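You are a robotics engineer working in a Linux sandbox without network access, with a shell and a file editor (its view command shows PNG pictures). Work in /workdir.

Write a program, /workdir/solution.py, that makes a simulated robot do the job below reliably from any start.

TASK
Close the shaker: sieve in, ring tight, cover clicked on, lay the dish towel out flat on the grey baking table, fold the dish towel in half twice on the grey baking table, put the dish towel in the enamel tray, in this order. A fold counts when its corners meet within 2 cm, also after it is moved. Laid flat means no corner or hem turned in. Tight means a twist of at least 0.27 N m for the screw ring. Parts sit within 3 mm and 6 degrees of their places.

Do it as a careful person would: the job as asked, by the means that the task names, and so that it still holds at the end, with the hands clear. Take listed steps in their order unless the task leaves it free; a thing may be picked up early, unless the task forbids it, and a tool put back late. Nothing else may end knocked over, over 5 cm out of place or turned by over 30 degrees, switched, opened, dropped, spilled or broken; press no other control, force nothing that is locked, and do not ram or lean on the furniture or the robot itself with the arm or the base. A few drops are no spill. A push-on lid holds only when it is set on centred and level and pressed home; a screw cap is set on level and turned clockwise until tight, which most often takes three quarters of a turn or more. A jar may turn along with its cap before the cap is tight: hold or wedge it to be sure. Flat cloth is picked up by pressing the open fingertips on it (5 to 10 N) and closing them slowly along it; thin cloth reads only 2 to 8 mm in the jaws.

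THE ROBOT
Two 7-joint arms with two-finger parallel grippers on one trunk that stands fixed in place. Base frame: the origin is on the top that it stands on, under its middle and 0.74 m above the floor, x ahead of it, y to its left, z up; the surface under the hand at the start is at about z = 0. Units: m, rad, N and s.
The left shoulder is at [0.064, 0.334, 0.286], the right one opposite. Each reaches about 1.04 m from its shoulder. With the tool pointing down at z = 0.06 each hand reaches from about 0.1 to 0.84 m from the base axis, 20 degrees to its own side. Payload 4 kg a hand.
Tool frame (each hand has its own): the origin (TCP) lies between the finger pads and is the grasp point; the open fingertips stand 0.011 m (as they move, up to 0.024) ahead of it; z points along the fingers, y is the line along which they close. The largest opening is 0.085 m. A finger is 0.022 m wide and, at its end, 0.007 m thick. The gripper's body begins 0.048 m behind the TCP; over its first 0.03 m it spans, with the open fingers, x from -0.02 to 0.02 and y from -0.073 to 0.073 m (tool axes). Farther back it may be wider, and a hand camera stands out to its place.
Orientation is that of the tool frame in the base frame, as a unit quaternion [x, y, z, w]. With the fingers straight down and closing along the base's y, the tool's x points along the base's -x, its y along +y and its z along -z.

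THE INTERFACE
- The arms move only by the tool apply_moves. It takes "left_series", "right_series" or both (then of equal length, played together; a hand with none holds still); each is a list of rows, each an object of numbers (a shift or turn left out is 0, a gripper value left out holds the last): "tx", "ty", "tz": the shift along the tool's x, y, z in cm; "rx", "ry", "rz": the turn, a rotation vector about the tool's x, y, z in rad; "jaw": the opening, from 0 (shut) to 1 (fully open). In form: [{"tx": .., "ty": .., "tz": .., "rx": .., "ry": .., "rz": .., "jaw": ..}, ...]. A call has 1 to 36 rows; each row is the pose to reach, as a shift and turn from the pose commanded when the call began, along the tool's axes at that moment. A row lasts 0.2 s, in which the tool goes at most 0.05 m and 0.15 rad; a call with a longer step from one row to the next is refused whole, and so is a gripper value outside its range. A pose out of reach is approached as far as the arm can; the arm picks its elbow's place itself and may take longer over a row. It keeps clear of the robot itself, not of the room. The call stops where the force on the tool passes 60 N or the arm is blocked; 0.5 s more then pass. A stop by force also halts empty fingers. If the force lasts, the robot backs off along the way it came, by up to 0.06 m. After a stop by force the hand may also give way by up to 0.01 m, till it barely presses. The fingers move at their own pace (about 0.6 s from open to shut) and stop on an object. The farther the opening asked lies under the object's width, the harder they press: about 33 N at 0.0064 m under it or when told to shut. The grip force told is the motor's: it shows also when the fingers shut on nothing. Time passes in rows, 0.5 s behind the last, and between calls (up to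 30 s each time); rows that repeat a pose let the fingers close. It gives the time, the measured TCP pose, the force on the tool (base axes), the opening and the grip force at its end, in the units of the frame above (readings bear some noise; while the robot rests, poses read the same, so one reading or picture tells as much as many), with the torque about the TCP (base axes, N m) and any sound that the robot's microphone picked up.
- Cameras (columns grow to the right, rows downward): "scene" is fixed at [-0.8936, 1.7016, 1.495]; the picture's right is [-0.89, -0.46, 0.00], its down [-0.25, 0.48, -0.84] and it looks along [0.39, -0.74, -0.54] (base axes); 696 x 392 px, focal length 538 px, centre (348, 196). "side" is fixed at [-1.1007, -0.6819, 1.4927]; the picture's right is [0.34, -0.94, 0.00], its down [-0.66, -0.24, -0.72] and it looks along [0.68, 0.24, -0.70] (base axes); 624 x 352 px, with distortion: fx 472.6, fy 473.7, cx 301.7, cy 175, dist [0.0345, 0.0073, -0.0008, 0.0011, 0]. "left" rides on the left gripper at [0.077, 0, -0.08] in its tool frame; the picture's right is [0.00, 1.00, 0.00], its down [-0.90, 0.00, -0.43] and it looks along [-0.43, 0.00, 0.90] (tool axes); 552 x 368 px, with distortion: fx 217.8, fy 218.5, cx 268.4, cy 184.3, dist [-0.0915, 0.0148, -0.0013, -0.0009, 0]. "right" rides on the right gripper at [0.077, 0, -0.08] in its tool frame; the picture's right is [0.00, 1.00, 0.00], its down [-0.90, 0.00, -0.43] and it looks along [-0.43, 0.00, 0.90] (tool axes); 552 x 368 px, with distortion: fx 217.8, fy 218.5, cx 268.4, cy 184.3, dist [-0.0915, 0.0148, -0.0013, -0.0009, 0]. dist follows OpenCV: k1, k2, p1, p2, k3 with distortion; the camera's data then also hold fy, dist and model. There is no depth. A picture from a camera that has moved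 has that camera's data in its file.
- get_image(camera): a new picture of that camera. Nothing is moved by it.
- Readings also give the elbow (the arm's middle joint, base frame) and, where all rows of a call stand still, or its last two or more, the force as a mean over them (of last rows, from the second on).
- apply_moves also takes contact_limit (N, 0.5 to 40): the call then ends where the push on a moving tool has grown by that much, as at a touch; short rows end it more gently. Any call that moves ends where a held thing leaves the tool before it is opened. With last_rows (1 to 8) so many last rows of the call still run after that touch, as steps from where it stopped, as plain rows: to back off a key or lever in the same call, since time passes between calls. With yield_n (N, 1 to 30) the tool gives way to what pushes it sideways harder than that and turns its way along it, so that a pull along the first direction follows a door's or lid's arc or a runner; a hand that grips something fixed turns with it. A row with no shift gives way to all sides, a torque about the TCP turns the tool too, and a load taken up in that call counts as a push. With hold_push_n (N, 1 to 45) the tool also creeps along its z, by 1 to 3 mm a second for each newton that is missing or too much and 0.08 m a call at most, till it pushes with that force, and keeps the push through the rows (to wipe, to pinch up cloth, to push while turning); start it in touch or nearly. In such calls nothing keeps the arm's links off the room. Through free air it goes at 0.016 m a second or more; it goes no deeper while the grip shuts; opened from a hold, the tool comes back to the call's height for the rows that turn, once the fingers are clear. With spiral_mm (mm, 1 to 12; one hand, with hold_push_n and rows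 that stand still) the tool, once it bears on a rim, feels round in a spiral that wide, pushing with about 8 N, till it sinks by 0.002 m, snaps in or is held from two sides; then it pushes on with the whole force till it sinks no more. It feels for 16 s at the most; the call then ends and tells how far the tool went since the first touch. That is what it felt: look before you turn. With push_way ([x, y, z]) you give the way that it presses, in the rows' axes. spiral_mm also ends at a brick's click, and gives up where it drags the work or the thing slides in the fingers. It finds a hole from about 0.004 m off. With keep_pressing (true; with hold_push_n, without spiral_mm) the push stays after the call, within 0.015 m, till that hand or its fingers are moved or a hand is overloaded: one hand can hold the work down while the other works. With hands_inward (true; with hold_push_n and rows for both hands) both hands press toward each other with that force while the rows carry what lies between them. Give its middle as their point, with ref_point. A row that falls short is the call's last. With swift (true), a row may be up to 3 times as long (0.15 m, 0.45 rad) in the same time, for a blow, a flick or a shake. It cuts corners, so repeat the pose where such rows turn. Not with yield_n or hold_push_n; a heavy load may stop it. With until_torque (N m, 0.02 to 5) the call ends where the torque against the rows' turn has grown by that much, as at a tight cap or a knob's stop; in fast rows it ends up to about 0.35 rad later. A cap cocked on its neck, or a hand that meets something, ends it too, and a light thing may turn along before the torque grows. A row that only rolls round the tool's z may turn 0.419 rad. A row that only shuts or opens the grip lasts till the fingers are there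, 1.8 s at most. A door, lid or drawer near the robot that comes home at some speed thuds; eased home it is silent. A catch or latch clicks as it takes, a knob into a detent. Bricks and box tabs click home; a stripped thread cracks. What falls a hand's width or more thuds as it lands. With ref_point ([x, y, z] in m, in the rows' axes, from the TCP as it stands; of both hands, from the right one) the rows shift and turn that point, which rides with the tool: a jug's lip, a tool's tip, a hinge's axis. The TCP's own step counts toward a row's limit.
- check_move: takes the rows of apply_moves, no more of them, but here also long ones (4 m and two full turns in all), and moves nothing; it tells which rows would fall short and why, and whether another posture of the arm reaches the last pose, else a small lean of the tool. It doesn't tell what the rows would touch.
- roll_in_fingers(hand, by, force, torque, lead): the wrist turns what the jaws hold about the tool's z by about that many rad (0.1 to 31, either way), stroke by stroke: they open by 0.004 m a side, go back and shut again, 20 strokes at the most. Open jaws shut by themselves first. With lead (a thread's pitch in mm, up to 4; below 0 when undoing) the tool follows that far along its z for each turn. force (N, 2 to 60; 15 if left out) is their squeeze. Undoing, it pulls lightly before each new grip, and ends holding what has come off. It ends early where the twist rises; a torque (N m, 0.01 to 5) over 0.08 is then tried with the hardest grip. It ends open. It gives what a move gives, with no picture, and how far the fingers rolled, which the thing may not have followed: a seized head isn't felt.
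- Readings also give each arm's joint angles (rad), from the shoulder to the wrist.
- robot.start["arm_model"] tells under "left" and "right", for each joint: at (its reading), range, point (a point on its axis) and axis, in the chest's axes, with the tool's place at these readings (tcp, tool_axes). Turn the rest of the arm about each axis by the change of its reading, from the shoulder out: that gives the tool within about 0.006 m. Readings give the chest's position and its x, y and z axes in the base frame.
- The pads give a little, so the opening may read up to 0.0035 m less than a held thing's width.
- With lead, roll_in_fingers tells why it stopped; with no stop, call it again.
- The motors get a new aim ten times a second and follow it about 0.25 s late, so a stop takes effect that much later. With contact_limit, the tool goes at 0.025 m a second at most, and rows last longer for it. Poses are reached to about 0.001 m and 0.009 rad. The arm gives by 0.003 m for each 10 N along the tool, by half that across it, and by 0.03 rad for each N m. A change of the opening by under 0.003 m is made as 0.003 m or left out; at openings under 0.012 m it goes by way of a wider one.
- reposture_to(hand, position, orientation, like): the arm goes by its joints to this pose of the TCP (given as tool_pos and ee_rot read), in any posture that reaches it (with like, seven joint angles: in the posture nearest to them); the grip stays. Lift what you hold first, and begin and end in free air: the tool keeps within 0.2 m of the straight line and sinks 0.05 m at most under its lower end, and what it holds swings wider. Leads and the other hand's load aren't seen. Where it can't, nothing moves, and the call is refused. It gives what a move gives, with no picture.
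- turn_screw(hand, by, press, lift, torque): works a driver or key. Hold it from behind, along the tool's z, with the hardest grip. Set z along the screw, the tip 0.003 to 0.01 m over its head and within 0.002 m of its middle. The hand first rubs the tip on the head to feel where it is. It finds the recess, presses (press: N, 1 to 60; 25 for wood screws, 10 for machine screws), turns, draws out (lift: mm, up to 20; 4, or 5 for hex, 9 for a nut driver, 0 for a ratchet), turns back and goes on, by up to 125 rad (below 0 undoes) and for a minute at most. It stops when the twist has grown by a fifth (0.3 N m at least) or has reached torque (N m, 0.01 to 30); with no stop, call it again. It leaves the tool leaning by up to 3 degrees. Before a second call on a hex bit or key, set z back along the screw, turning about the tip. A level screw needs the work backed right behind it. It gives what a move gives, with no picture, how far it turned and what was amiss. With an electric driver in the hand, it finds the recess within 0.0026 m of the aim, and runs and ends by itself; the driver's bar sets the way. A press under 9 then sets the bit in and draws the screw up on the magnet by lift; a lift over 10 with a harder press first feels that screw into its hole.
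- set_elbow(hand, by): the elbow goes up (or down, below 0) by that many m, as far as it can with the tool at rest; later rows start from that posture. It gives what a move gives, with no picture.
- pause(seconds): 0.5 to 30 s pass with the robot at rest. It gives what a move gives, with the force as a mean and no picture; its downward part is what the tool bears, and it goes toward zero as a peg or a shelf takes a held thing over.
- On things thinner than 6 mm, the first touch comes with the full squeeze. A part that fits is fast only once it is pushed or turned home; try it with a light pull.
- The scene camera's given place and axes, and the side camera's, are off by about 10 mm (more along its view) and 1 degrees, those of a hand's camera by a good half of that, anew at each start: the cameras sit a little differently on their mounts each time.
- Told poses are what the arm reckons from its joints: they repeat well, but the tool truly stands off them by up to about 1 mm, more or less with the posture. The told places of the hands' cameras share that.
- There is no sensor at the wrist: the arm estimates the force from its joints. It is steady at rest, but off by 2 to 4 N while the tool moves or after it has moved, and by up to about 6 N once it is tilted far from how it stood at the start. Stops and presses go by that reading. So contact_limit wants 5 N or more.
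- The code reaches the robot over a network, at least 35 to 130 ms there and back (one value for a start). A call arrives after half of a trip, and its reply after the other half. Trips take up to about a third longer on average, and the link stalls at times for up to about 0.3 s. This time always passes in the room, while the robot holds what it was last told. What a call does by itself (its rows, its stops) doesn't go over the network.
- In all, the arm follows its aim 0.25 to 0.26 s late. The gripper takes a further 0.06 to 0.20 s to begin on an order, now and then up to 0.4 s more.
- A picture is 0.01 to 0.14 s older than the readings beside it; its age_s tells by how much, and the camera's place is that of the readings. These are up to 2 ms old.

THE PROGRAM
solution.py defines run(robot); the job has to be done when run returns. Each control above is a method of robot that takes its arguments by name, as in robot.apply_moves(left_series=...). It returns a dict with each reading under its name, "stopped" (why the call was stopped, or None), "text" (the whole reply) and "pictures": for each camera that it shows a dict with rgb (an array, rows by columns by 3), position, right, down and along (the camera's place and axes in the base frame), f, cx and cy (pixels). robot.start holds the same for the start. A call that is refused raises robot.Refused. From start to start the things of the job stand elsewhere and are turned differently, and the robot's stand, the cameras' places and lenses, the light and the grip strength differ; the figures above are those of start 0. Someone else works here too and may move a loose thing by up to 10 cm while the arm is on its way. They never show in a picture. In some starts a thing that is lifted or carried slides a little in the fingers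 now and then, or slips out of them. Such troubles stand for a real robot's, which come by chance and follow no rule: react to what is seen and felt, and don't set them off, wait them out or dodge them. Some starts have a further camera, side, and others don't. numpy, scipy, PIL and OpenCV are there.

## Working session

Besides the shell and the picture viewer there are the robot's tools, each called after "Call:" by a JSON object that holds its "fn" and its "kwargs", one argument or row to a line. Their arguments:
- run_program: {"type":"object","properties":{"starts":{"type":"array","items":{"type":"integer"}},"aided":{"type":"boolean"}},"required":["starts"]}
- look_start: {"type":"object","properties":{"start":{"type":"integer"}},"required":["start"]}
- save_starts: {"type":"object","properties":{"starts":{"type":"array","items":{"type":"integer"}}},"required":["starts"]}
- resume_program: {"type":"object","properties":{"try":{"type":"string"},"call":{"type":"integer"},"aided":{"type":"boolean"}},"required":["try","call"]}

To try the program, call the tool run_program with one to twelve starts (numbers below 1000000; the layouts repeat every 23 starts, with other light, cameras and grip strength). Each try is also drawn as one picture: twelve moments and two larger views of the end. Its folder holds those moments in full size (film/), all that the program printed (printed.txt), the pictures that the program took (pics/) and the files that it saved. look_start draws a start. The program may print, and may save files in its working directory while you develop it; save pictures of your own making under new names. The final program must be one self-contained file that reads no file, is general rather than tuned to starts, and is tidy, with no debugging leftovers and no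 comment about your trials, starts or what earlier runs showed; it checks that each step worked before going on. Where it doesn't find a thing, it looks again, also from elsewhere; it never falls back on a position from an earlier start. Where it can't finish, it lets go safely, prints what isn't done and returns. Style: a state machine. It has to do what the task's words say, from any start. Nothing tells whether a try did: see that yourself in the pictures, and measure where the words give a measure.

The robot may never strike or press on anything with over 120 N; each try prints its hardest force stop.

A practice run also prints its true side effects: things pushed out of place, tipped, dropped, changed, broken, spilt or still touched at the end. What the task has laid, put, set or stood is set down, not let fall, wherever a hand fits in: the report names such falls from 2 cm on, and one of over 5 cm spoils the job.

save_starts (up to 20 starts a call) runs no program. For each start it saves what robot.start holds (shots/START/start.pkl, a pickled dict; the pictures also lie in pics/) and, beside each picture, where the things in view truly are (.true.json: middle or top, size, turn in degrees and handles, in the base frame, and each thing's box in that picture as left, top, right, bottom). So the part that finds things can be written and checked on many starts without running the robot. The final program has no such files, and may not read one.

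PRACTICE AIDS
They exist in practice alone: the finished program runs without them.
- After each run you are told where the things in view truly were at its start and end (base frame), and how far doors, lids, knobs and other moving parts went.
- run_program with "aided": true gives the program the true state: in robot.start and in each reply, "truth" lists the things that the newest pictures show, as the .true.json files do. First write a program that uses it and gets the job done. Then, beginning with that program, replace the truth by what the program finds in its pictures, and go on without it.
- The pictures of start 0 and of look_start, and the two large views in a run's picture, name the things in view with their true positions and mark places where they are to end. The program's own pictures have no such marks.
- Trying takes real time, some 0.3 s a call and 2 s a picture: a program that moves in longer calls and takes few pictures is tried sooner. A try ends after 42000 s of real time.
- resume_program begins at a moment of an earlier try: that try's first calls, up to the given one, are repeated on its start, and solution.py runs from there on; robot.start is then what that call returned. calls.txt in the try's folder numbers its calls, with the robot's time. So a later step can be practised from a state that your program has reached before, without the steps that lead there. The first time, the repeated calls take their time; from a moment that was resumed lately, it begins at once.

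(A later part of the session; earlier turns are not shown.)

View /workdir/v/a.png

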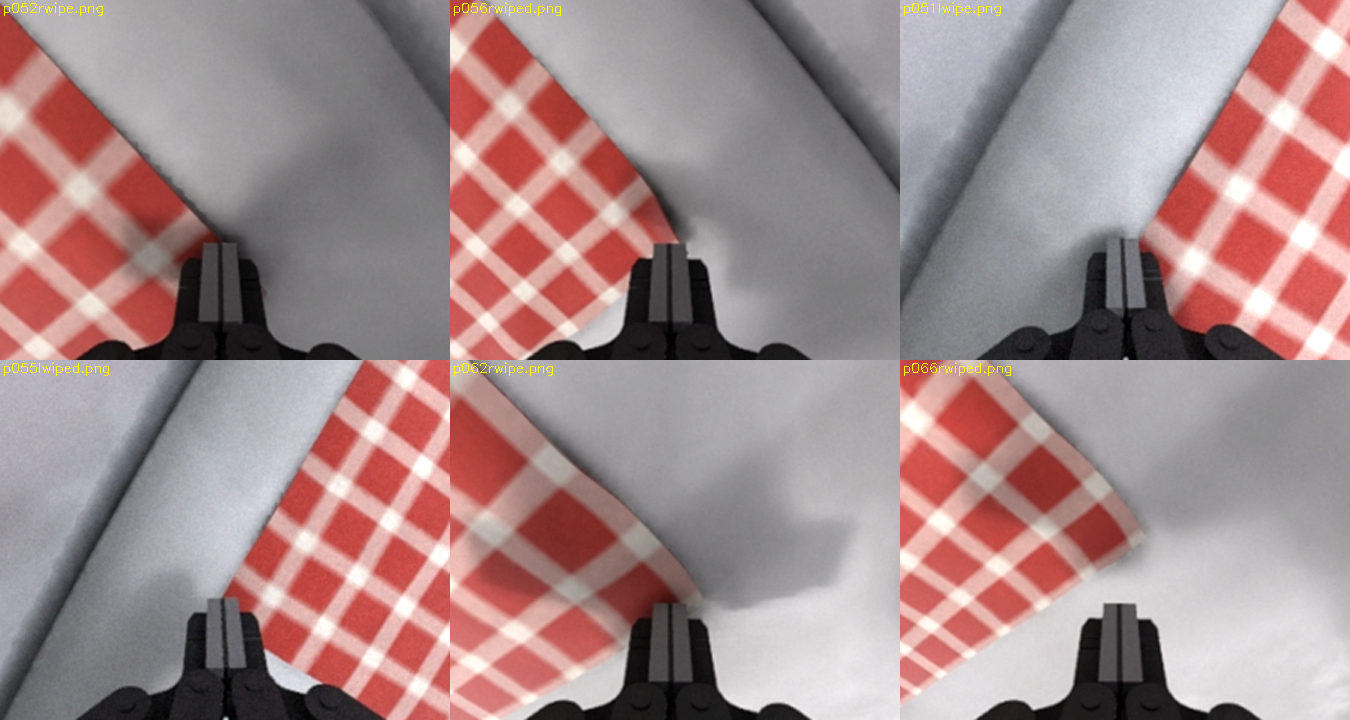

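```bash
cd /workdir; wc -l src/*.py dev/*.py; cat src/a_base.py
```

```text
   279 src/a_base.py
   160 src/b_view.py
   193 src/c_parts.py
   419 src/d_shaker.py
   185 src/e_sight.py
   402 src/f_towel.py
   161 src/z_main.py
    13 dev/build.py
    62 dev/dry.py
   163 dev/e_sight_air.py
   187 dev/f_towel_air.py
   175 dev/f_towel_v1.py
    35 dev/fold_head.py
    17 dev/fold_tail.py
    19 dev/geo.py
    49 dev/hooks.py
    60 dev/lib0.py
   127 dev/lib1.py
   156 dev/lib2.py
    17 dev/mont.py
     9 dev/off.py
     2 dev/t.py
    12 dev/t1.py
    25 dev/t_const.py
    11 dev/t_parts.py
    17 dev/t_parts2.py
    23 dev/t_plan.py
    20 dev/t_tips.py
    21 dev/top.py
  3019 total
"""Close a shaker, then lay out, fold and put away a dish towel, with two arms and their hand cameras."""
import collections
import contextlib
import itertools
import math
import os, pickle, time  # DEV

import cv2
import numpy as np
from scipy.interpolate import CubicHermiteSpline
from scipy.ndimage import gaussian_filter1d, minimum_filter1d
from scipy.optimize import least_squares
from scipy.spatial.transform import Rotation as Rot

PI = math.pi
X, Y, Z = np.eye(3)
HANDS = ('left', 'right')
SIDE = {'left': 1, 'right': -1}
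OTHER = {'left': 'right', 'right': 'left'}
SHOULDER = {h: np.array([0.06, 0.33 * SIDE[h], 0.286]) for h in HANDS}
OPEN = 0.085                    # widest opening of the jaws
LOOK_DOWN = 0.44                # pitch of a hand whose camera looks straight down
WALL_X, WALL_Y = 0.73, -0.925
CUPBOARD_X, CUPBOARD_Z = 0.405, 0.745
_log = []  # DEV
def say(*a):  # DEV
    if not _log: _log.append(open('log.txt', 'a', buffering=1))  # DEV
    print(*[np.round(x, 4).tolist() if isinstance(x, (np.ndarray, float)) else x for x in a], file=_log[0])  # DEV


class Failed(Exception):
    """A step did not work out; the state machine decides what follows."""


class Parted(Failed):
    """A move ended because something that the fingers touched has left them."""


# ---------------------------------------------------------------- geometry

def vec(*values):
    return np.array(values, float)


def norm(v):
    return np.linalg.norm(v, axis=-1)


def unit(v):
    return np.asarray(v, float) / np.maximum(norm(v), 1e-12)[..., None]


def turned(rotvec):
    return Rot.from_rotvec(rotvec).as_matrix()


def at_height(p, z):
    return vec(p[0], p[1], z)


def heading(v):
    return math.atan2(v[1], v[0])


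def wrapped(angle, period=2 * PI):
    return (angle + period / 2) % period - period / 2


def down(yaw, pitch=0.0):
    """Fingers down. At yaw pi the camera is on the +x side; pitch leans the fingers toward the camera."""
    return turned(Z * yaw) @ np.diag([-1.0, 1.0, -1.0]) @ turned(Y * pitch)


def inward(hand, pitch, swing=0.0):
    """Fingers leaning toward the other arm with the camera beneath; swing points them toward +x."""
    return down(PI + SIDE[hand] * (PI / 2 + swing), -pitch)


def tip_ahead(width):
    """How far the fingertips stand ahead of the TCP at an opening."""
    return 0.011 + 0.013 * (1 - (width / OPEN) ** 2)


def to(position=None, axes=None, width=None):
    """One hand's part of a key pose; what is left out stays as it is."""
    return None if position is None else np.array(position, float), axes, width


def hand_spheres(position, axes, width):
    """Centres and radii of spheres that stand for the fingers, the gripper, its camera and the wrist."""
    tip, half = tip_ahead(width), width / 2
    finger = [(half + 0.0035, tip - 0.003, 0.003), (half + 0.005, tip - 0.016, 0.005),
              (half + 0.009, tip - 0.034, 0.008), (0.6 * half + 0.036, -0.06, 0.013)]
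    balls = [(x * max(0.004, 0.011 - r), y * s, z, r) for y, z, r in finger for x in (-1, 1) for s in (-1, 1)]
    balls += [(0, 0, -0.075, 0.03), (0, 0, -0.11, 0.042), (0, 0, -0.2, 0.05), (0, 0, -0.31, 0.055),
              (0.077, 0, -0.085, 0.025), (0.06, 0, -0.17, 0.04)]
    balls = np.array(balls)
    return position + balls[:, :3] @ axes.T, balls[:, 3]


def room_clearance(position, axes):
    """Distance of a hand's body from the table, the walls and the cupboard."""
    centres, radii = hand_spheres(position, axes, 0.04)
    x, y, z = centres[-10:].T
    cupboard = np.hypot(np.maximum(CUPBOARD_X - x, 0), np.maximum(CUPBOARD_Z - z, 0))
    return (np.min([cupboard, WALL_X - x, y - WALL_Y, z], axis=0) - radii[-10:]).min()


# ---------------------------------------------------------------- motion

class Chain:
    """Kinematics of one arm, used to choose plain elbow-up postures."""

    def __init__(self, start, hand):
        model, chest = start['arm_model'][hand], np.array(start['chest position'])
        self.at, self.range = np.array(model['at']), np.array(model['range'])
        self.points, self.axes = np.array(model['point']) + chest, unit(model['axis'])
        self.tcp = np.array(model['tcp']) + chest
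        self.tool = Rot.from_matrix(np.array(model['tool_axes']).T).as_matrix()

    def forward(self, joints):
        axes, shift = np.eye(3), np.zeros(3)
        for point, step in zip(self.points, turned(self.axes * (joints - self.at)[:, None])):
            shift, axes = shift + axes @ (point - step @ point), axes @ step
        return axes @ self.tcp + shift, axes @ self.tool

    def posture(self, position, axes):
        def misfit(joints):
            p, r = self.forward(joints)
            return np.r_[(p - position) * 10, Rot.from_matrix(r.T @ axes).as_rotvec() * 3,
                         joints * [0, 0.002, 0.02, 0, 0.004, 0, 0.002]]

        low, high = self.range[:, 0] + 0.05, self.range[:, 1] - 0.05
        low[5] = 0.05
        base = heading(position - self.points[0]) * self.axes[0][2]
        seeds = [np.clip([base, 0.5, 0, 1.6, 0, 1.0, roll], low + 0.01, high - 0.01) for roll in (0, 2, -2)]
        return min((least_squares(misfit, q, bounds=(low, high)) for q in seeds), key=lambda fit: fit.cost).x


class Arms:
    """Moves both hands through key poses given in the base frame, and keeps the newest readings."""

    def __init__(self, robot):
        self.robot, self.reading = robot, robot.start
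        self.calls, self.truth = 0, robot.start.get('truth')  # DEV
        if 'arm_model' not in robot.start: robot.start['arm_model'] = pickle.load(open('/workdir/shots/0/start.pkl', 'rb'))['arm_model']; robot.start.setdefault('chest position', [0, 0, 0.2858])  # DEV
        self.chain = {h: Chain(robot.start, h) for h in HANDS}

    def place(self, hand):
        return np.array(self.reading[hand + '_tool_pos'])

    def axes(self, hand):
        return Rot.from_quat(self.reading[hand + '_ee_rot']).as_matrix()

    def width(self, hand):
        return self.reading[hand + '_gripper_width']

    def force(self, hand):
        return np.array(self.reading[hand + '_force'])

    def call(self, control, **arguments):
        t0 = time.time(); self.calls += 1  # DEV
        try:
            reply = getattr(self.robot, control)(**arguments)
        except self.robot.Refused as refusal:
            say(self.calls, control, 'REFUSED', refusal)  # DEV
            raise Failed(f'{control} was refused: {refusal}') from None
        if 'left_tool_pos' in reply:
            self.reading = reply
            say(self.calls, control[:5], 't=%.1f(%d)' % (reply['time'], time.time() - t0), *['%s %s F%s w%.4f g%d' % (h[0], np.round(self.place(h), 4).tolist(), reply[h + '_force'], self.width(h), reply[h + '_gripper_force']) for h in HANDS if h + '_series' in arguments or arguments.get('hand') == h])  # DEV
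            [say('    |', l[:200]) for l in reply['text'].split('\n') if not l.startswith(('time:', 'left_', 'right_', 'chest', 'left joints', 'right joints', 'stops so'))]  # DEV
        if control == 'check_move' and 'short' in reply['text']: say(self.calls, 'check', reply['text'][:150])  # DEV
        if reply.get('truth'): self.truth = reply['truth']  # DEV
        return reply

    def series(self, hand, poses):
        """Rows for apply_moves that lead through these poses."""
        origin, frame = self.place(hand), self.axes(hand)
        rows = []
        for position, axes, width in poses:
            change = np.r_[frame.T @ (position - origin) * 100, Rot.from_matrix(frame.T @ axes).as_rotvec()]
            rows.append(dict(zip(('tx', 'ty', 'tz', 'rx', 'ry', 'rz'), change.tolist())))
            if width is not None:
                rows[-1]['jaw'] = float(np.clip(width / OPEN, 0, 1))
        return rows

    def path(self, keys, step, soft):
        """One pose per row and hand. Corners are rounded over `soft` rows, else the ends are eased."""
        hands = [h for h in HANDS if any(h in key for key in keys)]
        now = {h: (self.place(h), self.axes(h)) for h in hands}
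        poses = {h: [] for h in hands}
        for index, key in enumerate(keys):
            legs, count = {}, key.get('rows', 1)
            for h in hands:
                (p, r), (q, s, width) = now[h], key.get(h, to())
                now[h] = q, s = p if q is None else q, r if s is None else s
                legs[h] = p, r, q - p, Rot.from_matrix(r.T @ s).as_rotvec(), width
                count = max(count, math.ceil(max(norm(q - p) / step, norm(legs[h][3]) / 0.135)))
            shares = [1.0] * count
            if not soft and count >= 3 and index == len(keys) - 1:
                shares[-1:] = [0.7, 0.3]
            if not soft and count >= 3 and index == 0:
                shares[:1] = [0.3, 0.7]
            for u in np.cumsum(shares) / sum(shares):
                for h, (p, r, shift, turn, width) in legs.items():
                    poses[h].append((p + shift * u, r @ turned(turn * u), width))
        for h in hands if soft else ():
            padded = [(self.place(h), self.axes(h), None)] * (soft - 1) + poses[h] + poses[h][-1:] * (soft - 1)
            windows = [padded[i:i + soft] for i in range(len(padded) - soft + 1)]
            poses[h] = [(np.mean([p for p, _, _ in w], axis=0),
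                         Rot.from_matrix([r for _, r, _ in w]).mean().as_matrix(), w[0][2]) for w in windows]
        return poses

    def go(self, *keys, step=0.046, soft=0, **options):
        """Move through key poses, each a dict of hand: to(...), with 'rows' for its least duration."""
        poses = self.path(keys, step, soft)
        for h, rows in poses.items():
            least = min(0.008, room_clearance(self.place(h), self.axes(h)) - 0.002)
            if min(room_clearance(p, r) for p, r, _ in rows) < least:
                raise Failed(f'the {h} hand would come too near the furniture')
        count = len(next(iter(poses.values())))
        size = math.ceil(count / math.ceil(count / 36))
        for first in range(0, count, size):
            rows = {h + '_series': self.series(h, poses[h][first:first + size]) for h in poses}
            reply = self.call('apply_moves', **rows, **options)
            if 'out of reach' in reply['text']:
                raise Failed('a pose was out of reach')
            if reply['stopped'] and 'as was asked' not in reply['text']:
                raise (Parted if 'left the tool' in reply['text'] else Failed)(reply['stopped'])
            if reply['stopped']:
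                break
        return reply

    def move(self, hand, *keys, **options):
        return self.go(*[{hand: key} for key in keys], **options)

    def grip(self, hand, width, rows=2):
        return self.go({hand: to(width=width), 'rows': rows})

    def leave(self, key, **options):
        """Move to one key pose with fingers that are not meant to keep what they touch."""
        for _ in range(3):
            try:
                return self.go(key, **options)
            except Parted:
                pass
        return self.go(key, **options)

    def settle(self, hand, position, axes):
        """Take out what is left of the arm's following error."""
        if norm((self.place(hand) - position)[:2]) > 0.0005:
            self.go({hand: to(position, axes), 'rows': 2})

    def feel(self, hand, shift, limit=6):
        """Move slowly until the hand or its load touches something; tells whether it did."""
        return bool(self.move(hand, to(self.place(hand) + shift), step=0.004, contact_limit=limit)['stopped'])

    def reaches(self, hand, *keys):
        poses = self.path([{hand: key} for key in keys], 1.0, 0)[hand]
        if min(room_clearance(p, r) for p, r, _ in poses) < 0.008:
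            return False
        poses = poses[::-1][::math.ceil(len(poses) / 12)][::-1] if len(poses) > 36 else poses
        return 'fall short' not in self.call('check_move', **{hand + '_series': self.series(hand, poses)})['text']

    def reposture(self, hand, position, axes):
        position = np.array(position, float)
        self.call('reposture_to', hand=hand, position=position.tolist(),
                  orientation=Rot.from_matrix(axes).as_quat().tolist(),
                  like=self.chain[hand].posture(position, axes).tolist())

    def travel(self, hand, position, axes, width=None):
        """Go through free air: straight if the arm can, else by its joints."""
        if self.reaches(hand, to(position, axes, width)):
            self.move(hand, to(position, axes, width))
        else:
            self.reposture(hand, position, axes)
            if width is not None:
                self.grip(hand, width)
```

```bash
cd /workdir; cat src/f_towel.py
```

```text
# ---------------------------------------------------------------- handling the towel

def touching(point, axes, width, clearance):
    """Where the TCP stands when the lowest corners of the pads are just over a point of the table."""
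    return at_height(point, clearance) - axes[:, 2] * tip_ahead(width) + axes[:, 0] * np.clip(0.11 * axes[2, 0], -0.011, 0.011)


def holding(point, axes, width=None):
    """The pose in which the shut fingertips are at a point."""
    return to(point - axes[:, 2] * tip_ahead(0), axes, width)


def leaning(way, angle):
    """The turn that leans a hand's wrist toward a level direction."""
    return turned(np.cross(Z, way) * angle)


def trailing(depth, run):
    """Steps (along, up) that lay hanging cloth down such that its hem is drawn along from the first touch."""
    lying = np.array([length for length in (1e-4, 0.012, 0.03, 0.06, 0.1, 0.15, 0.2) if length < 0.7 * depth])
    pull, hanging = 0.4 * lying, depth - lying
    drawn = (run - depth) * 0.8 * np.minimum(0.3 + lying / 0.02, 1)
    return [*zip(drawn + lying + pull * np.arcsinh(hanging / pull), np.hypot(hanging, pull) - pull), (run, 0.013)]


def off_wall(position):
    """The nearest place in which a hand can turn freely."""
    return np.minimum(position, (0.6, 1, 1))


def yaw_of(axes):
    return heading(axes[:, 1]) - PI / 2


def wrist_roll(hand, position, yaw):
    """About how far the last joint of a hand that points down is from the middle of its range."""
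    return wrapped(yaw - PI - heading(position - SHOULDER[hand]))


def pinch_axes(hand, point, way, turn=0.0):
    """A hand's axes for a pinch that closes along `way` as nearly as reach allows and can then make that turn."""
    offset, pitch = np.mgrid[-1.5:1.51:0.05, -0.6:0.61:0.025].reshape(2, -1)
    easy = heading(point - SHOULDER[hand]) + PI + 0.4 * SIDE[hand] - turn / 2
    yaw = easy + wrapped(heading(way) + PI / 2 + offset - easy, PI)
    wrist = norm((point - SHOULDER[hand])[:2] + 0.31 * (np.sin(pitch) * [np.cos(yaw), np.sin(yaw)]).T)
    centres, radii = hand_spheres(-Z * tip_ahead(0), np.eye(3), 0.04)
    wallward = -np.c_[np.cos(yaw) * np.cos(pitch), np.sin(yaw), np.cos(yaw) * np.sin(pitch)]
    body = point[0] + (wallward @ centres.T + radii - 0.07 * centres[:, 2])[:, -10:].max(axis=1)
    trouble = np.abs(wrist - np.clip(wrist, 0.275, 0.7)) + np.maximum(body + 0.016 - WALL_X, 0)
    best = np.argmin(offset ** 2 + pitch ** 2 + 100 * trouble)
    return down(yaw[best], pitch[best])


class Towel:
    """What all work on the towel shares: looking at it, pinching it up and letting it go."""

    MIDDLE = vec(0.48, 0, 0)    # of the free part of the table in front of both arms
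    SURVEY = {h: to((0.49, 0.18 * SIDE[h], 0.28), inward(h, 0), OPEN) for h in HANDS}
    ASIDE = {h: to((0.47, 0.45 * SIDE[h], 0.25), inward(h, 0.6), OPEN) for h in HANDS}

    def __init__(self, arms, eyes, board, red_things):
        self.arms, self.eyes, self.board = arms, eyes, board
        self.red_things = red_things    # outlines of what must not be taken for the towel

    def take_posture(self):
        self.arms.go({h: to(at_height(self.arms.place(h), 0.28), width=OPEN) for h in HANDS})
        for hand in HANDS[::-1]:
            self.arms.reposture(hand, *self.SURVEY[hand][:2])

    def approach(self, key):
        """Move empty hands through free air; each wrist turns away from the wall, and the way that it can go."""
        arms, keys = self.arms, [{}, {}, {}]
        for hand, (goal, axes, width) in key.items():
            start, now = arms.place(hand), arms.axes(hand)
            turn = (wrist_roll(hand, goal, yaw_of(axes)) - wrist_roll(hand, start, yaw_of(now))
                    + heading(goal - SHOULDER[hand]) - heading(start - SHOULDER[hand]))
            if start[0] > 0.6:
                keys[0][hand] = to(off_wall(start))
            if abs(turn) > 2.8:
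                keys[1][hand] = to(off_wall(at_height((start + goal) / 2, max(start[2], goal[2]))),
                                   down(yaw_of(now) + turn / 2), width)
            keys[2][hand] = to(off_wall(goal), axes, width)
        for part in keys + [key] * any(goal[0] > 0.6 for goal, _, _ in key.values()):
            if part:
                arms.leave(part)

    def outline(self, *hands, centre=MIDDLE, reach=(0.25, 0.38), height=0.002):
        outline = Outline(Plan([self.eyes.look(h) for h in hands], centre, reach, self.red_things, height))
        draw(self.arms, outline)  # DEV
        return outline

    def survey(self, height=0.002):
        """Look down on the working area with both cameras; a flipped wrist or a drifted elbow is set right."""
        with contextlib.suppress(Failed):
            self.approach(self.SURVEY)
        for hand, (position, axes, _) in self.SURVEY.items():
            joints = self.arms.reading[hand + '_joint angles']
            if joints[5] < 0 or abs(joints[2]) > 1.1 or norm(self.arms.place(hand) - position) > 0.01:
                self.arms.reposture(hand, position, axes)
        return self.outline(*HANDS, height=height)

    def find(self):
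        """Points of the towel, wherever it lies."""
        stations = [('right', (0.36, -0.22, 0.24), down(1.1 * PI)), *[(h, *self.SURVEY[h][:2]) for h in HANDS],
                    ('right', (0.42, -0.6, 0.28), down(0.8 * PI, 0.1)), ('left', (0.38, 0.3, 0.28), down(PI))]
        for hand, position, axes in stations:
            points = red_patch(self.eyes.look_from(hand, vec(*position), axes), self.red_things)
            if points is not None:
                return points
        raise Failed('the towel was not found')

    def clear(self, tip):
        """Whether the fingers have room round a tip."""
        return self.board.beyond(tip.place)[0] > 0.04 and tip.place[0] < WALL_X - 0.03

    def holds(self, hand):
        return 0.0006 < self.arms.width(hand) < 0.02

    def check_hold(self, *hands):
        for hand in hands:
            if not self.holds(hand):
                raise Failed(f'the {hand} hand does not hold the towel')

    def pinch(self, spots, width, push=7, clearance=0.004, step=0.0):
        """Pinch the cloth up from the table; spots gives a point, the hand's axes and the way out for each hand.

        Where the outer finger stands beside the cloth, the hand tilts so that it is lower by `step`.
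        """
        arms, widths = self.arms, [width] * 2 + list(np.arange(width - 0.01, 0.012, -0.01)) + [0]

        def tilted(hand, opening):
            _, axes, out = spots[hand]
            return leaning(out, math.asin(step / (max(opening, 0.016) + 0.004))) @ axes

        goals = {h: touching(spots[h][0], tilted(h, width), width, clearance) for h in spots}
        self.approach({h: to(goals[h] + Z * 0.06, tilted(h, width), width) for h in spots})
        arms.leave({h: to(goals[h]) for h in spots})
        rows = {h + '_series': arms.series(h, [(goals[h] + (tilted(h, width) - tilted(h, w))[:, 2] * 0.02, tilted(h, w), w)
                                               for w in widths]) for h in spots}
        arms.call('apply_moves', **rows, hold_push_n=push)
        snap(self.eyes, 'shut', list(spots))  # DEV

    def release(self, *hands, width=0.04):
        """Open these hands where they are and lift them off the cloth."""
        self.arms.leave({**{h: to(width=width) for h in hands}, 'rows': 2})
        self.arms.leave({h: to(self.arms.place(h) + Z * 0.06) for h in hands})

    def check_layers(self, hands, thinnest, thickest):
        """Let go again unless the jaws' openings show the right number of layers."""
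        if not all(thinnest < self.arms.width(h) < thickest for h in hands):
            self.release(*hands, width=0.05)
            raise Failed('the fingers did not get the right layers')

    def let_go(self):
        """Lay down in the working area what the hands still hold, and open them."""
        arms, held = self.arms, [h for h in HANDS if self.holds(h)]
        arms.leave({h: to(at_height(arms.place(h), max(arms.place(h)[2], 0.09)), None, 0 if h in held else 0.04) for h in HANDS})
        goals = {h: vec(0.47, arms.place(h)[1], 0.04) for h in held}
        if len(held) == 1:
            self.approach({OTHER[held[0]]: self.ASIDE[OTHER[held[0]]]})
            goals[held[0]][1] = 0.28 * SIDE[held[0]]
        if held:
            arms.leave({h: to(goals[h] + Z * 0.05, down(yaw_of(arms.axes(h)))) for h in held})
            arms.leave({h: to(goals[h]) for h in held})
            self.release(*held)


class Spreading(Towel):
    """Untangles the towel and lays it out flat, with its long sides across in front of the robot."""

    NEAR, FAR = 0.28, 0.7       # between which the towel is laid

    def pinch_tips(self, tips, turns, inset=0.009, width=0.038):
        """Pinch up tips of the towel, such that the hands can make these turns afterwards."""
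        points = {h: tip.place - tip.out * inset for h, tip in tips.items()}
        self.pinch({h: (points[h], pinch_axes(h, points[h], tip.out, turns[h]), tip.out) for h, tip in tips.items()},
                   width, step=0.0012)
        self.arms.leave({h: to(self.arms.place(h) + Z * 0.025) for h in tips})

    def take(self, hand, tip):
        """Grip the towel at a tip, or farther in if the hand stays empty."""
        for inset, width in ((0.009, 0.038), (0.022, 0.07)):
            self.pinch_tips({hand: tip}, {hand: 0}, inset, width)
            if self.holds(hand):
                return
            self.release(hand)
        raise Failed('the towel could not be pinched up')

    def take_first(self):
        """Grip the towel by the tip that sticks out farthest; tells with which hand."""
        points = self.find()
        centre = np.median(points, axis=0)
        hand = 'left' if centre[1] > 0.05 else 'right'
        end = points[np.argmax(norm(points - centre) - 2 * np.maximum(0.2 - points[:, 0], 0))]
        axes = pinch_axes(hand, end, np.cross(Z, end - SHOULDER[hand]))
        self.approach({hand: to(touching(end, axes, 0, 0.13), axes, OPEN), OTHER[hand]: self.ASIDE[OTHER[hand]]})
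        outline = self.outline(hand, centre=end, reach=(0.2, 0.2))
        tips = [tip for tip in outline.tips() if norm(tip.place - end) < 0.07 and self.clear(tip)]
        if not tips:
            raise Failed('the towel shows no tip')
        tip = max(tips, key=lambda tip: norm(tip.place - centre) - 0.1 * tip.angle)
        say('first', hand, end, tip.place, tip.out, tip.angle)  # DEV
        self.take(hand, tip)
        return hand

    def drag(self, hand):
        """Let the towel hang from one hand and draw it out across the table; gives its outline."""
        arms, other = self.arms, OTHER[hand]

        def pose(y, z, pitch):
            return {hand: to((0.47, SIDE[hand] * y, z), inward(hand, pitch), 0)}

        self.approach({other: self.ASIDE[other]})
        arms.go({hand: to(off_wall(at_height(arms.place(hand), 0.15)))}, pose(0.05, 0.48, 1.1), pose(-0.2, 0.61, 1.42),
                pose(-0.28, 0.61, 1.42), soft=3)
        snap(self.eyes, 'hang', [other])  # DEV
        arms.go(pose(-0.17, 0.55, 1.35), pose(0.1, 0.29, 1.0), {**pose(0.34, 0.06, 0.6), other: self.SURVEY[other]},
                pose(0.4, 0.04, 0.6), soft=3)
        self.check_hold(hand)
        return self.outline(other)

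    def untangle(self, tips=()):
        """Hand over hand until two opposite corners are held, then lay the towel out by them."""
        arms, tip = self.arms, min(tips, key=lambda tip: tip.angle, default=None)
        if tip is None:
            hand = self.take_first()
        else:
            hand = 'left' if tip.place[1] > 0 else 'right'
            self.approach({OTHER[hand]: self.ASIDE[OTHER[hand]]})
            self.take(hand, tip)
        for least in (0.55, 0.44, 0.44, 0):
            tips, other = self.drag(hand).tips(), OTHER[hand]
            if not tips:
                raise Failed("the towel's tail is not in view")
            tail = max(tips, key=lambda tip: norm(tip.place - arms.place(hand)))
            length = norm((tail.place - arms.place(hand))[:2])
            say('tail', tail.place, tail.angle, 'length', length)  # DEV
            self.take(other, tail)
            if length > least:
                return self.lay_out({h: inward(h, 0) for h in HANDS}, 1, 0.28, 0.28)
            self.release(hand)
            hand = other

    def spread(self, ends, centre, flip):
        """Lift the towel by the ends of a long hem and lay it out anew, the same side up or flipped."""
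        tips = dict(zip(HANDS, sorted(ends, key=lambda end: -end.place[1])))
        way = np.sign(np.cross(tips['left'].place - tips['right'].place, centre - tips['right'].place)[2])
        face = -1 if flip else 1
        turns = {h: wrapped(heading(vec(way, SIDE[h] * face)) - heading(tips[h].out)) for h in HANDS}
        way *= face
        say('spread', way, flip, turns)  # DEV
        self.pinch_tips(tips, turns)
        self.check_layers(HANDS, 0.0006, 0.005)
        yaws = {h: yaw_of(self.arms.axes(h)) + turns[h] for h in HANDS}
        self.lay_out({h: down(yaws[h] + wrapped(-way * SIDE[h] * PI / 4 - yaws[h], PI)) for h in HANDS}, way, 0.26, 0.33)

    def lay_out(self, upright, way, widest, depth):
        """Let the towel hang between the hands, `depth` long, and lay it down along x, this way."""
        arms, start = self.arms, self.NEAR if way > 0 else self.FAR
        half = min(widest, norm((arms.place('left') - arms.place('right'))[:2]) / 2 - 0.01)

        def both(run, z, aside=0.0, width=0):
            x = start + way * run
            lean = leaning(-X, np.interp(x, (0.3, 0.6, 0.7), (-0.15, 0.2 + 0.4 * z, 0.35 + 1.1 * z)))
            return {h: holding(vec(x, SIDE[h] * (half + aside), z), lean @ leaning(Y * SIDE[h], 0.5) @ upright[h], width)
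                    for h in HANDS}

        arms.go({h: to(off_wall(at_height(arms.place(h), 0.1))) for h in HANDS}, both(0.2, 0.28), both(0.08, 0.37), both(0, 0.37), soft=3)
        self.check_hold(*HANDS)
        arms.go(both(0, 0.37, widest - half), step=0.003, contact_limit=6)
        half = np.subtract(*[arms.place(h) + arms.axes(h)[:, 2] * tip_ahead(0) for h in HANDS])[1] / 2 - 0.003
        snap(self.eyes, 'taut', ['left'])  # DEV
        run = depth + 0.05
        arms.go(both(0, depth + 0.015), *[both(*step) for step in trailing(depth, run)], soft=3)
        self.check_hold(*HANDS)
        snap(self.eyes, 'laid')  # DEV
        arms.go({**both(run, 0.016, 0, 0.03), 'rows': 2})
        arms.leave(both(run, 0.07, 0.02, None))

    def in_place(self, corners):
        """Whether the towel lies such that both hands can work on it."""
        return (unit(corners[1] - corners[0])[1] > 0.97 and abs(corners[:, 1].mean()) < 0.06
                and self.NEAR < corners[:, 0].min() and corners[:, 0].max() < self.FAR - 0.007)

    def smooth(self, corners, bluntness):
        """Wipe the corners outward and press them down, since tips that were pinched stand up or lie turned over."""
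        sides = unit(np.roll(corners, -1, axis=0) - corners)
        outs = unit(np.roll(sides, 1, axis=0) - sides)
        for pair in ({'left': 1, 'right': 0}, {'left': 2, 'right': 3}):
            axes = {h: pinch_axes(h, corners[i], outs[i]) for h, i in pair.items()}
            start = 0.045 + 2 * bluntness[list(pair.values())].max()

            def both(inset, clearance):
                return {h: to(touching(corners[i] - outs[i] * inset, axes[h], 0, clearance), axes[h], 0) for h, i in pair.items()}

            self.approach(both(start, 0.05))
            self.arms.leave(both(start, 0.0045))
            self.arms.leave({**both(0.009, 0.004), 'rows': 4})
            snap(self.eyes, 'wipe')  # DEV
            self.arms.leave({**both(0.009, 0), 'rows': 3})
            self.arms.leave(both(0.009, 0.05))
            snap(self.eyes, 'wiped')  # DEV


class Folding(Towel):
    """Folds the towel by lifting it along a middle line and laying it down again, and draws it into the tray."""

    OVER_TRAY = [to(position, down(yaw * PI), OPEN)
                 for position, yaw in (((0.2, -0.63, 0.31), 0.8), ((0.36, -0.6, 0.33), 1), ((0.2, -0.74, 0.3), 0.6))]

    def grip_line(self, ends, axes, width, clearance, thickness):
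        """Pinch the towel up across a line, at both its ends; ends gives the point on the edge for each hand."""
        inward_way = {h: unit(ends[OTHER[h]] - ends[h]) for h in HANDS}
        self.pinch({h: (ends[h] + inward_way[h] * 0.017, axes[h], inward_way[h]) for h in HANDS}, width, 10, clearance)
        self.check_layers(HANDS, *thickness)

    def fold(self, depth, end, turn, way, lean):
        """Lift the gripped line, turn it, and lay the towel down along `way` so that the line comes to `end`."""
        arms, run = self.arms, depth + 0.085
        held = {h: (arms.place(h) + arms.axes(h)[:, 2] * tip_ahead(0), arms.axes(h)) for h in HANDS}
        middle, start = sum(point for point, _ in held.values()) / 2, end - way * run

        def both(place, z, share, turn=turn, width=0, back=0.0):
            spin, tilt = turned(Z * turn), leaning(way, lean * share)
            return {h: holding(at_height(place + spin @ (point - middle), z) + tilt[:, 2] * back, tilt @ spin @ axes, width)
                    for h, (point, axes) in held.items()}

        shares = np.linspace(0, 1, 2 + int(abs(turn) / 0.4))
        arms.go(both(middle, depth * 0.8, 0, 0),
                *[both(middle + (start - middle) * u, depth + 0.028, 0.3 * u, turn * u) for u in shares], soft=3)
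        self.check_hold(*HANDS)
        snap(self.eyes, 'apex', ['right'])  # DEV
        arms.go(*[both(start + way * along, up, max(0.3, along / run)) for along, up in trailing(depth, run)], soft=3)
        self.check_hold(*HANDS)
        snap(self.eyes, 'landed', ['right'])  # DEV
        arms.leave({**both(end, 0.013 + 0.006 * lean, 1, width=0.025), 'rows': 2})
        arms.leave(both(end + way * 0.01, 0.02, 0.6, width=None, back=0.06))

    def first_fold(self, outline, corners):
        """The short hems come together; the crease ends up on the left."""
        ends = {'left': outline.middle(*corners[:2]), 'right': outline.middle(*corners[2:])}
        back, far = unit(ends['right'] - ends['left']), ends['left'][0]
        off_the_wall = {'left': np.interp(far, (0.63, 0.7), (0.12, 0.6)), 'right': np.interp(far, (0.65, 0.7), (0, 0.55))}
        self.grip_line(ends, {h: leaning(back, off_the_wall[h]) @ down(heading(back)) for h in HANDS}, 0.046, 0.003, (0.001, 0.006))
        self.fold(LONG / 2 - 0.012, vec(0.46, 0.26, 0), -heading(-back), Y, 0)

    def second_fold(self, outline, corners):
        """The long hems come together; the crease ends up on the right."""
        ends = dict(zip(HANDS, sorted((outline.middle(*corners[:2]), outline.middle(*corners[2:])), key=lambda end: -end[1])))
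        yaw, way = heading(ends['left'] - ends['right']), unit(vec(0.1, -1, 0))
        self.grip_line(ends, dict.fromkeys(HANDS, down(yaw)), 0.08, 0.006, (0.0028, 0.009))
        self.fold(SHORT / 2 - 0.015, vec(0.44, -0.045, 0), wrapped(heading(way) - PI / 2 - yaw), way, 0.7)

    def find_tray(self):
        views = []
        for station in self.OVER_TRAY:
            self.approach({**self.SURVEY, 'right': station})
            views.append(self.eyes.look('right'))
            try:
                return Tray(views)
            except Failed:
                pass
        raise Failed('the tray was not found')

    @staticmethod
    def tow_path(tip, back, tray):
        """The way for the towing fingers, from a curve for the point 0.2 m behind them that the towel turns about."""
        diagonal = tray.axes @ unit(vec(LONG, SHORT, 0))
        first, last = tip + back * 0.225, tray.centre + diagonal * 0.085
        knots = np.array([first, (0.44, -0.33, 0), last + diagonal * 0.16, last])
        curve = CubicHermiteSpline((0, 1), knots[::3], 3 * np.diff(knots, axis=0)[::2])
        shares = np.linspace(0.12, 1, 10)
        return curve(shares) + 0.2 * unit(curve(shares, 1)), unit(curve(shares, 1))

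    def put_away(self, corners, tray):
        """Grip all layers at the corner where the creases meet, and tow the towel over the table into the tray."""
        arms, index = self.arms, np.argmin(corners @ (1, 1, 0))
        tip, out = corners[index], unit(unit(corners[index] - corners[[index - 1, index - 3]]).sum(axis=0))
        axes = pinch_axes('right', tip, out, 0.3)
        self.pinch({'right': (tip - out * 0.0255, axes, out)}, 0.065, 8, 0.008, step=0.0048)
        self.check_layers(('right',), 0.0028, 0.012)
        keys = [holding(at_height(tip - out * 0.01, 0.021), axes, 0)]
        for point, way in zip(*self.tow_path(tip, unit(corners[index - 2] - tip), tray)):
            aside = (point - SHOULDER['right']) * [1, 1, 0]
            lean = leaning(unit(aside), np.clip((0.29 - norm(aside)) / 0.3, 0, 0.5))
            height = np.interp(tray.beyond(point), (0.05, 0.14), (0.05, 0.022))
            keys.append(holding(at_height(point, height), lean @ turned(Z * (heading(way) - heading(out))) @ axes))
        arms.move('right', *keys, to(at_height(keys[-1][0], 0.04)), soft=3)
        self.check_hold('right')
        snap(self.eyes, 'towed', ['right'])  # DEV
        self.release('right', width=0.03)

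    def lies_in(self, tray):
        """Whether all of the towel lies inside the tray's rim."""
        self.approach({'right': self.OVER_TRAY[0]})
        view = self.eyes.look('right')
        outline = Outline(Plan([view], tray.centre, (0.26, 0.26), height=0.012))
        draw(self.arms, outline)  # DEV
        say('INSIDE', Tray([view]).beyond(outline.points).max(), outline.rectangle(LONG / 2, SHORT / 2, 0.03) is not None)  # DEV
        return Tray([view]).beyond(outline.points).max() < 0.005
```

```bash
cd /workdir; cat src/z_main.py; cat dev/hooks.py; cat dev/t.py; cat dev/g.sh
```

```text
# ---------------------------------------------------------------- the state machine

State = collections.namedtuple('State', 'action step visits on_failure')


class Job:
    """Each state does one thing and names the next. A failure leads, by way of free hands, to the state's fallback."""

    STEPS = ('sieve in', 'ring tight', 'cover clicked on', 'towel laid flat', 'first fold', 'second fold', 'towel in the tray')

    def __init__(self, robot):
        self.arms = Arms(robot)
        self.eyes = Eyes(self.arms)
        self.shaker = Shaker(self.arms, self.eyes)
        self.spreading = self.folding = None
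        self.outline = self.corners = self.hem = self.tray = None   # what was last seen
        self.smoothed = False
        self.states = {
            'look round': State(self.look_round, 0, 3, 'look round'),
            'sieve': State(self.sieve, 0, 4, 'sieve'),
            'ring': State(self.ring, 1, 4, 'ring'),
            'cover': State(self.cover, 2, 4, 'cover'),
            'turn to towel': State(self.turn_to_towel, 3, 3, 'turn to towel'),
            'untangle': State(self.untangle, 3, 6, 'inspect'),
            'inspect': State(self.inspect, 3, 36, 'untangle'),
            'spread': State(self.spread, 3, 12, 'inspect'),
            'smooth': State(self.smooth, 3, 10, 'inspect'),
            'first fold': State(self.first_fold, 4, 6, 'inspect'),
            'inspect half': State(self.inspect_half, 4, 10, 'inspect'),
            'second fold': State(self.second_fold, 5, 8, 'inspect half'),
            'find tray': State(self.find_tray, 6, 8, 'find tray'),
            'inspect quarter': State(self.inspect_quarter, 5, 10, 'inspect'),
            'put away': State(self.put_away, 6, 8, 'find tray'),
            'inspect tray': State(self.inspect_tray, 6, 4, 'inspect'),
        }

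    def run(self, name='look round'):
        visits = collections.Counter()
        while name != 'done':
            state = self.states[name]
            visits[name] += 1
            say('STATE', name, 'call', self.arms.calls, 't', self.arms.reading['time'])  # DEV
            if name in getattr(self, 'stop', ()) or self.arms.reading['time'] > getattr(self, 'until', 1e9): return  # DEV
            if visits[name] > state.visits:
                return print('Not done:', ', '.join(self.STEPS[state.step:]))
            try:
                name = state.action()
            except Failed as trouble:
                print(f'{name}: {trouble}')
                say('FAILED', name, trouble)  # DEV
                self.free_hands()
                name = state.on_failure
        print('Done:', ', '.join(self.STEPS))

    def free_hands(self):
        for _ in range(3):
            try:
                return self.spreading.let_go() if self.spreading else self.shaker.recover()
            except Failed as trouble:
                print(f'letting go: {trouble}')
                say('FAILED letting go', trouble)  # DEV

    # -- the shaker

    def look_round(self):
        self.shaker.prepare()
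        return 'sieve'

    def sieve(self):
        self.shaker.put_sieve_in()
        return 'ring'

    def ring(self):
        self.shaker.screw_ring_on()
        return 'cover'

    def cover(self):
        self.shaker.click_cover_on()
        ring = RING.solid(self.shaker.seat(RING), Z)
        self.spreading, self.folding = (kind(self.arms, self.eyes, self.shaker.board, [ring]) for kind in (Spreading, Folding))
        return 'turn to towel'

    # -- laying the towel flat

    def turn_to_towel(self):
        self.spreading.take_posture()
        return 'untangle'

    def untangle(self):
        self.smoothed = False
        self.spreading.untangle(filter(self.spreading.clear, self.outline.tips()) if self.outline else ())
        return 'inspect'

    def inspect(self):
        self.outline = None
        self.outline = self.spreading.survey()
        self.corners = self.outline.rectangle(LONG, SHORT, 0.025, stretch=(0.06, 0.28))
        if self.corners is not None and self.spreading.in_place(self.corners):
            if not self.smoothed:
                return 'smooth'
            self.corners = self.outline.rectangle(LONG, SHORT, 0.017)
            if self.corners is not None and self.outline.bluntness(self.corners).max() < 0.01:
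                return 'first fold'
        self.hem = self.outline.long_hem(self.spreading.clear)
        return 'spread' if self.hem else 'untangle'

    def spread(self):
        """A corner that is turned under comes to lie on top when the towel is flipped; there it can be wiped out."""
        sharp = sum(tip.angle < 1.9 for tip in self.outline.tips())
        flip = self.outline.area > 0.9 * LONG * SHORT and (sharp < 4 or self.smoothed)
        self.smoothed = False
        self.spreading.spread(self.hem, self.outline.centre, flip)
        return 'inspect'

    def smooth(self):
        self.spreading.smooth(self.corners, self.outline.bluntness(self.corners))
        self.smoothed = True
        return 'inspect'

    # -- folding it and putting it away

    def first_fold(self):
        self.folding.first_fold(self.outline, self.corners)
        return 'inspect half'

    def see_packet(self, long, short, height):
        self.outline = self.folding.survey(height)
        self.corners = self.outline.rectangle(long, short, 0.019)
        if self.corners is None:
            raise Failed('the corners do not meet')

    def inspect_half(self):
        self.see_packet(SHORT, LONG / 2, 0.004)
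        return 'second fold'

    def second_fold(self):
        self.folding.second_fold(self.outline, self.corners)
        return 'find tray'

    def find_tray(self):
        self.tray = self.folding.find_tray()
        return 'inspect quarter'

    def inspect_quarter(self):
        self.see_packet(LONG / 2, SHORT / 2, 0.008)
        return 'put away'

    def put_away(self):
        self.folding.put_away(self.corners, self.tray)
        return 'inspect tray'

    def inspect_tray(self):
        if not self.folding.lies_in(self.tray):
            raise Failed('the towel does not lie inside the tray')
        return 'done'


def run(robot):
    Job(robot).run()
def keep(arms, camera, picture, cam=None, tag=''):
    name='p%03d%s'%(arms.calls,camera[0])
    d=dict(picture); d['last']={k:v for k,v in arms.reading.items() if k not in('pictures','arm_model')}; d['truth']=arms.truth; d['cam']=camera
    if cam: d['mount']=cam.mount.copy(); d['grey']=cam.grey
    pickle.dump(d,open(name+'.pkl','wb'))
    cv2.imwrite(name+tag+'.png',picture['rgb'][:,:,::-1])
    if not tag: say(arms.calls,'pic',name)
def thing(arms,name):
    if not isinstance(name,str): name={'can':'shaker can','sieve':'sieve top','ring':'screw ring','cover':'dust cover'}[name.name]
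    t=next((t for t in arms.truth or [] if t['name']==name),None)
    return t and {k:v for k,v in t.items() if k in('centre','tilt','own_corners','lies_open','yaw')}
    
def corners(arms):
    return np.array(thing(arms,'dish towel')['own_corners'])
def gaps(arms,tag):
    t=thing(arms,'dish towel')
    if not t: return say('GAPS',tag,'unseen')
    c=np.array(t['own_corners']); D=lambda i,j:int(1000*norm(c[i]-c[j]))
    say('GAPS',tag,' '.join('(%d %d %d)'%tuple(np.round(p*1000)) for p in c),'01:%d 32:%d 03:%d 12:%d 02:%d 13:%d'%(D(0,1),D(3,2),D(0,3),D(1,2),D(0,2),D(1,3)),t.get('lies_open'))
def snap(eyes,tag,hands=HANDS):
    for h in hands:
        p=eyes.arms.call('get_image',camera=h)['pictures'][h]; keep(eyes.arms,h,p,eyes.cameras.get(h),tag)
    gaps(eyes.arms,tag)
def lowest(arms):
    t=thing(arms,'dish towel')
    if not t: return 'unseen'
    c=np.array(t['own_corners']); return 'true', int(c[:,2].argmin()), c[c[:,2].argmin()].tolist()
def draw(arms,o):
    p=o.plan; im=cv2.applyColorMap(np.clip((p.dye+0.2)*200,0,255).astype(np.uint8),cv2.COLORMAP_TURBO)
    for q,tr in zip(((o.points-p.origin)*1000).astype(int),o.true): im[q[0],q[1]]=255*tr
    t=thing(arms,'dish towel')
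    for i,c in enumerate(t['own_corners'] if t else []):
        q=((np.array(c)-p.origin)*1000).astype(int); cv2.circle(im,(int(q[1]),int(q[0])),2,(255,0,255),-1)
    for tip in o.tips():
        q=((tip.place-p.origin)*1000).astype(int); r=(q+tip.out*30).astype(int); cv2.line(im,(int(q[1]),int(q[0])),(int(r[1]),int(r[0])),(255,255,255) if tip.angle<1.9 else (0,0,0),2)
    cv2.imwrite('p%03dmap.png'%arms.calls,im[::-1,::-1]); gaps(arms,'survey')
def start_no(): return int(os.getcwd().split('start')[-1])
def setup(robot):
    job=Job(robot); arms,eyes,sh=job.arms,job.eyes,job.shaker; f='/workdir/dev/state_%d.pkl'%start_no()
    if not os.path.exists(f):
        sh.prepare()
        pickle.dump(({h:(c.mount,c.grey) for h,c in eyes.cameras.items()},sh.can,[RING.solid(*sh.loose[RING])] if RING in sh.loose else []),open(f,'wb'))
    cams,can,red=pickle.load(open(f,'rb'))
    job.spreading,job.folding=[k(arms,eyes,Board(vec(0.135,0.16,0,0.1,0.125)),red) for k in (Spreading,Folding)]
    for h in HANDS: eyes.cameras[h].mount,eyes.cameras[h].grey=cams[h]
    return job
def peek(eyes,hand='left'):
    eyes.arms.call('get_image',camera=hand); return corners(eyes.arms)
def mm(v): return np.round(np.array(v)*1000).astype(int).tolist()
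def run(robot):
    job=setup(robot); job.until=job.arms.reading['time']+170; job.run('inspect')
cd /workdir; for r in runs/$1_*; do echo $r; grep -E "GAPS|FAILED|first|tail|hem|spread|\||${2:-zzz}" $r/log.txt | grep -v "${3:-zzz}" | cut -c1-150; done; date
```

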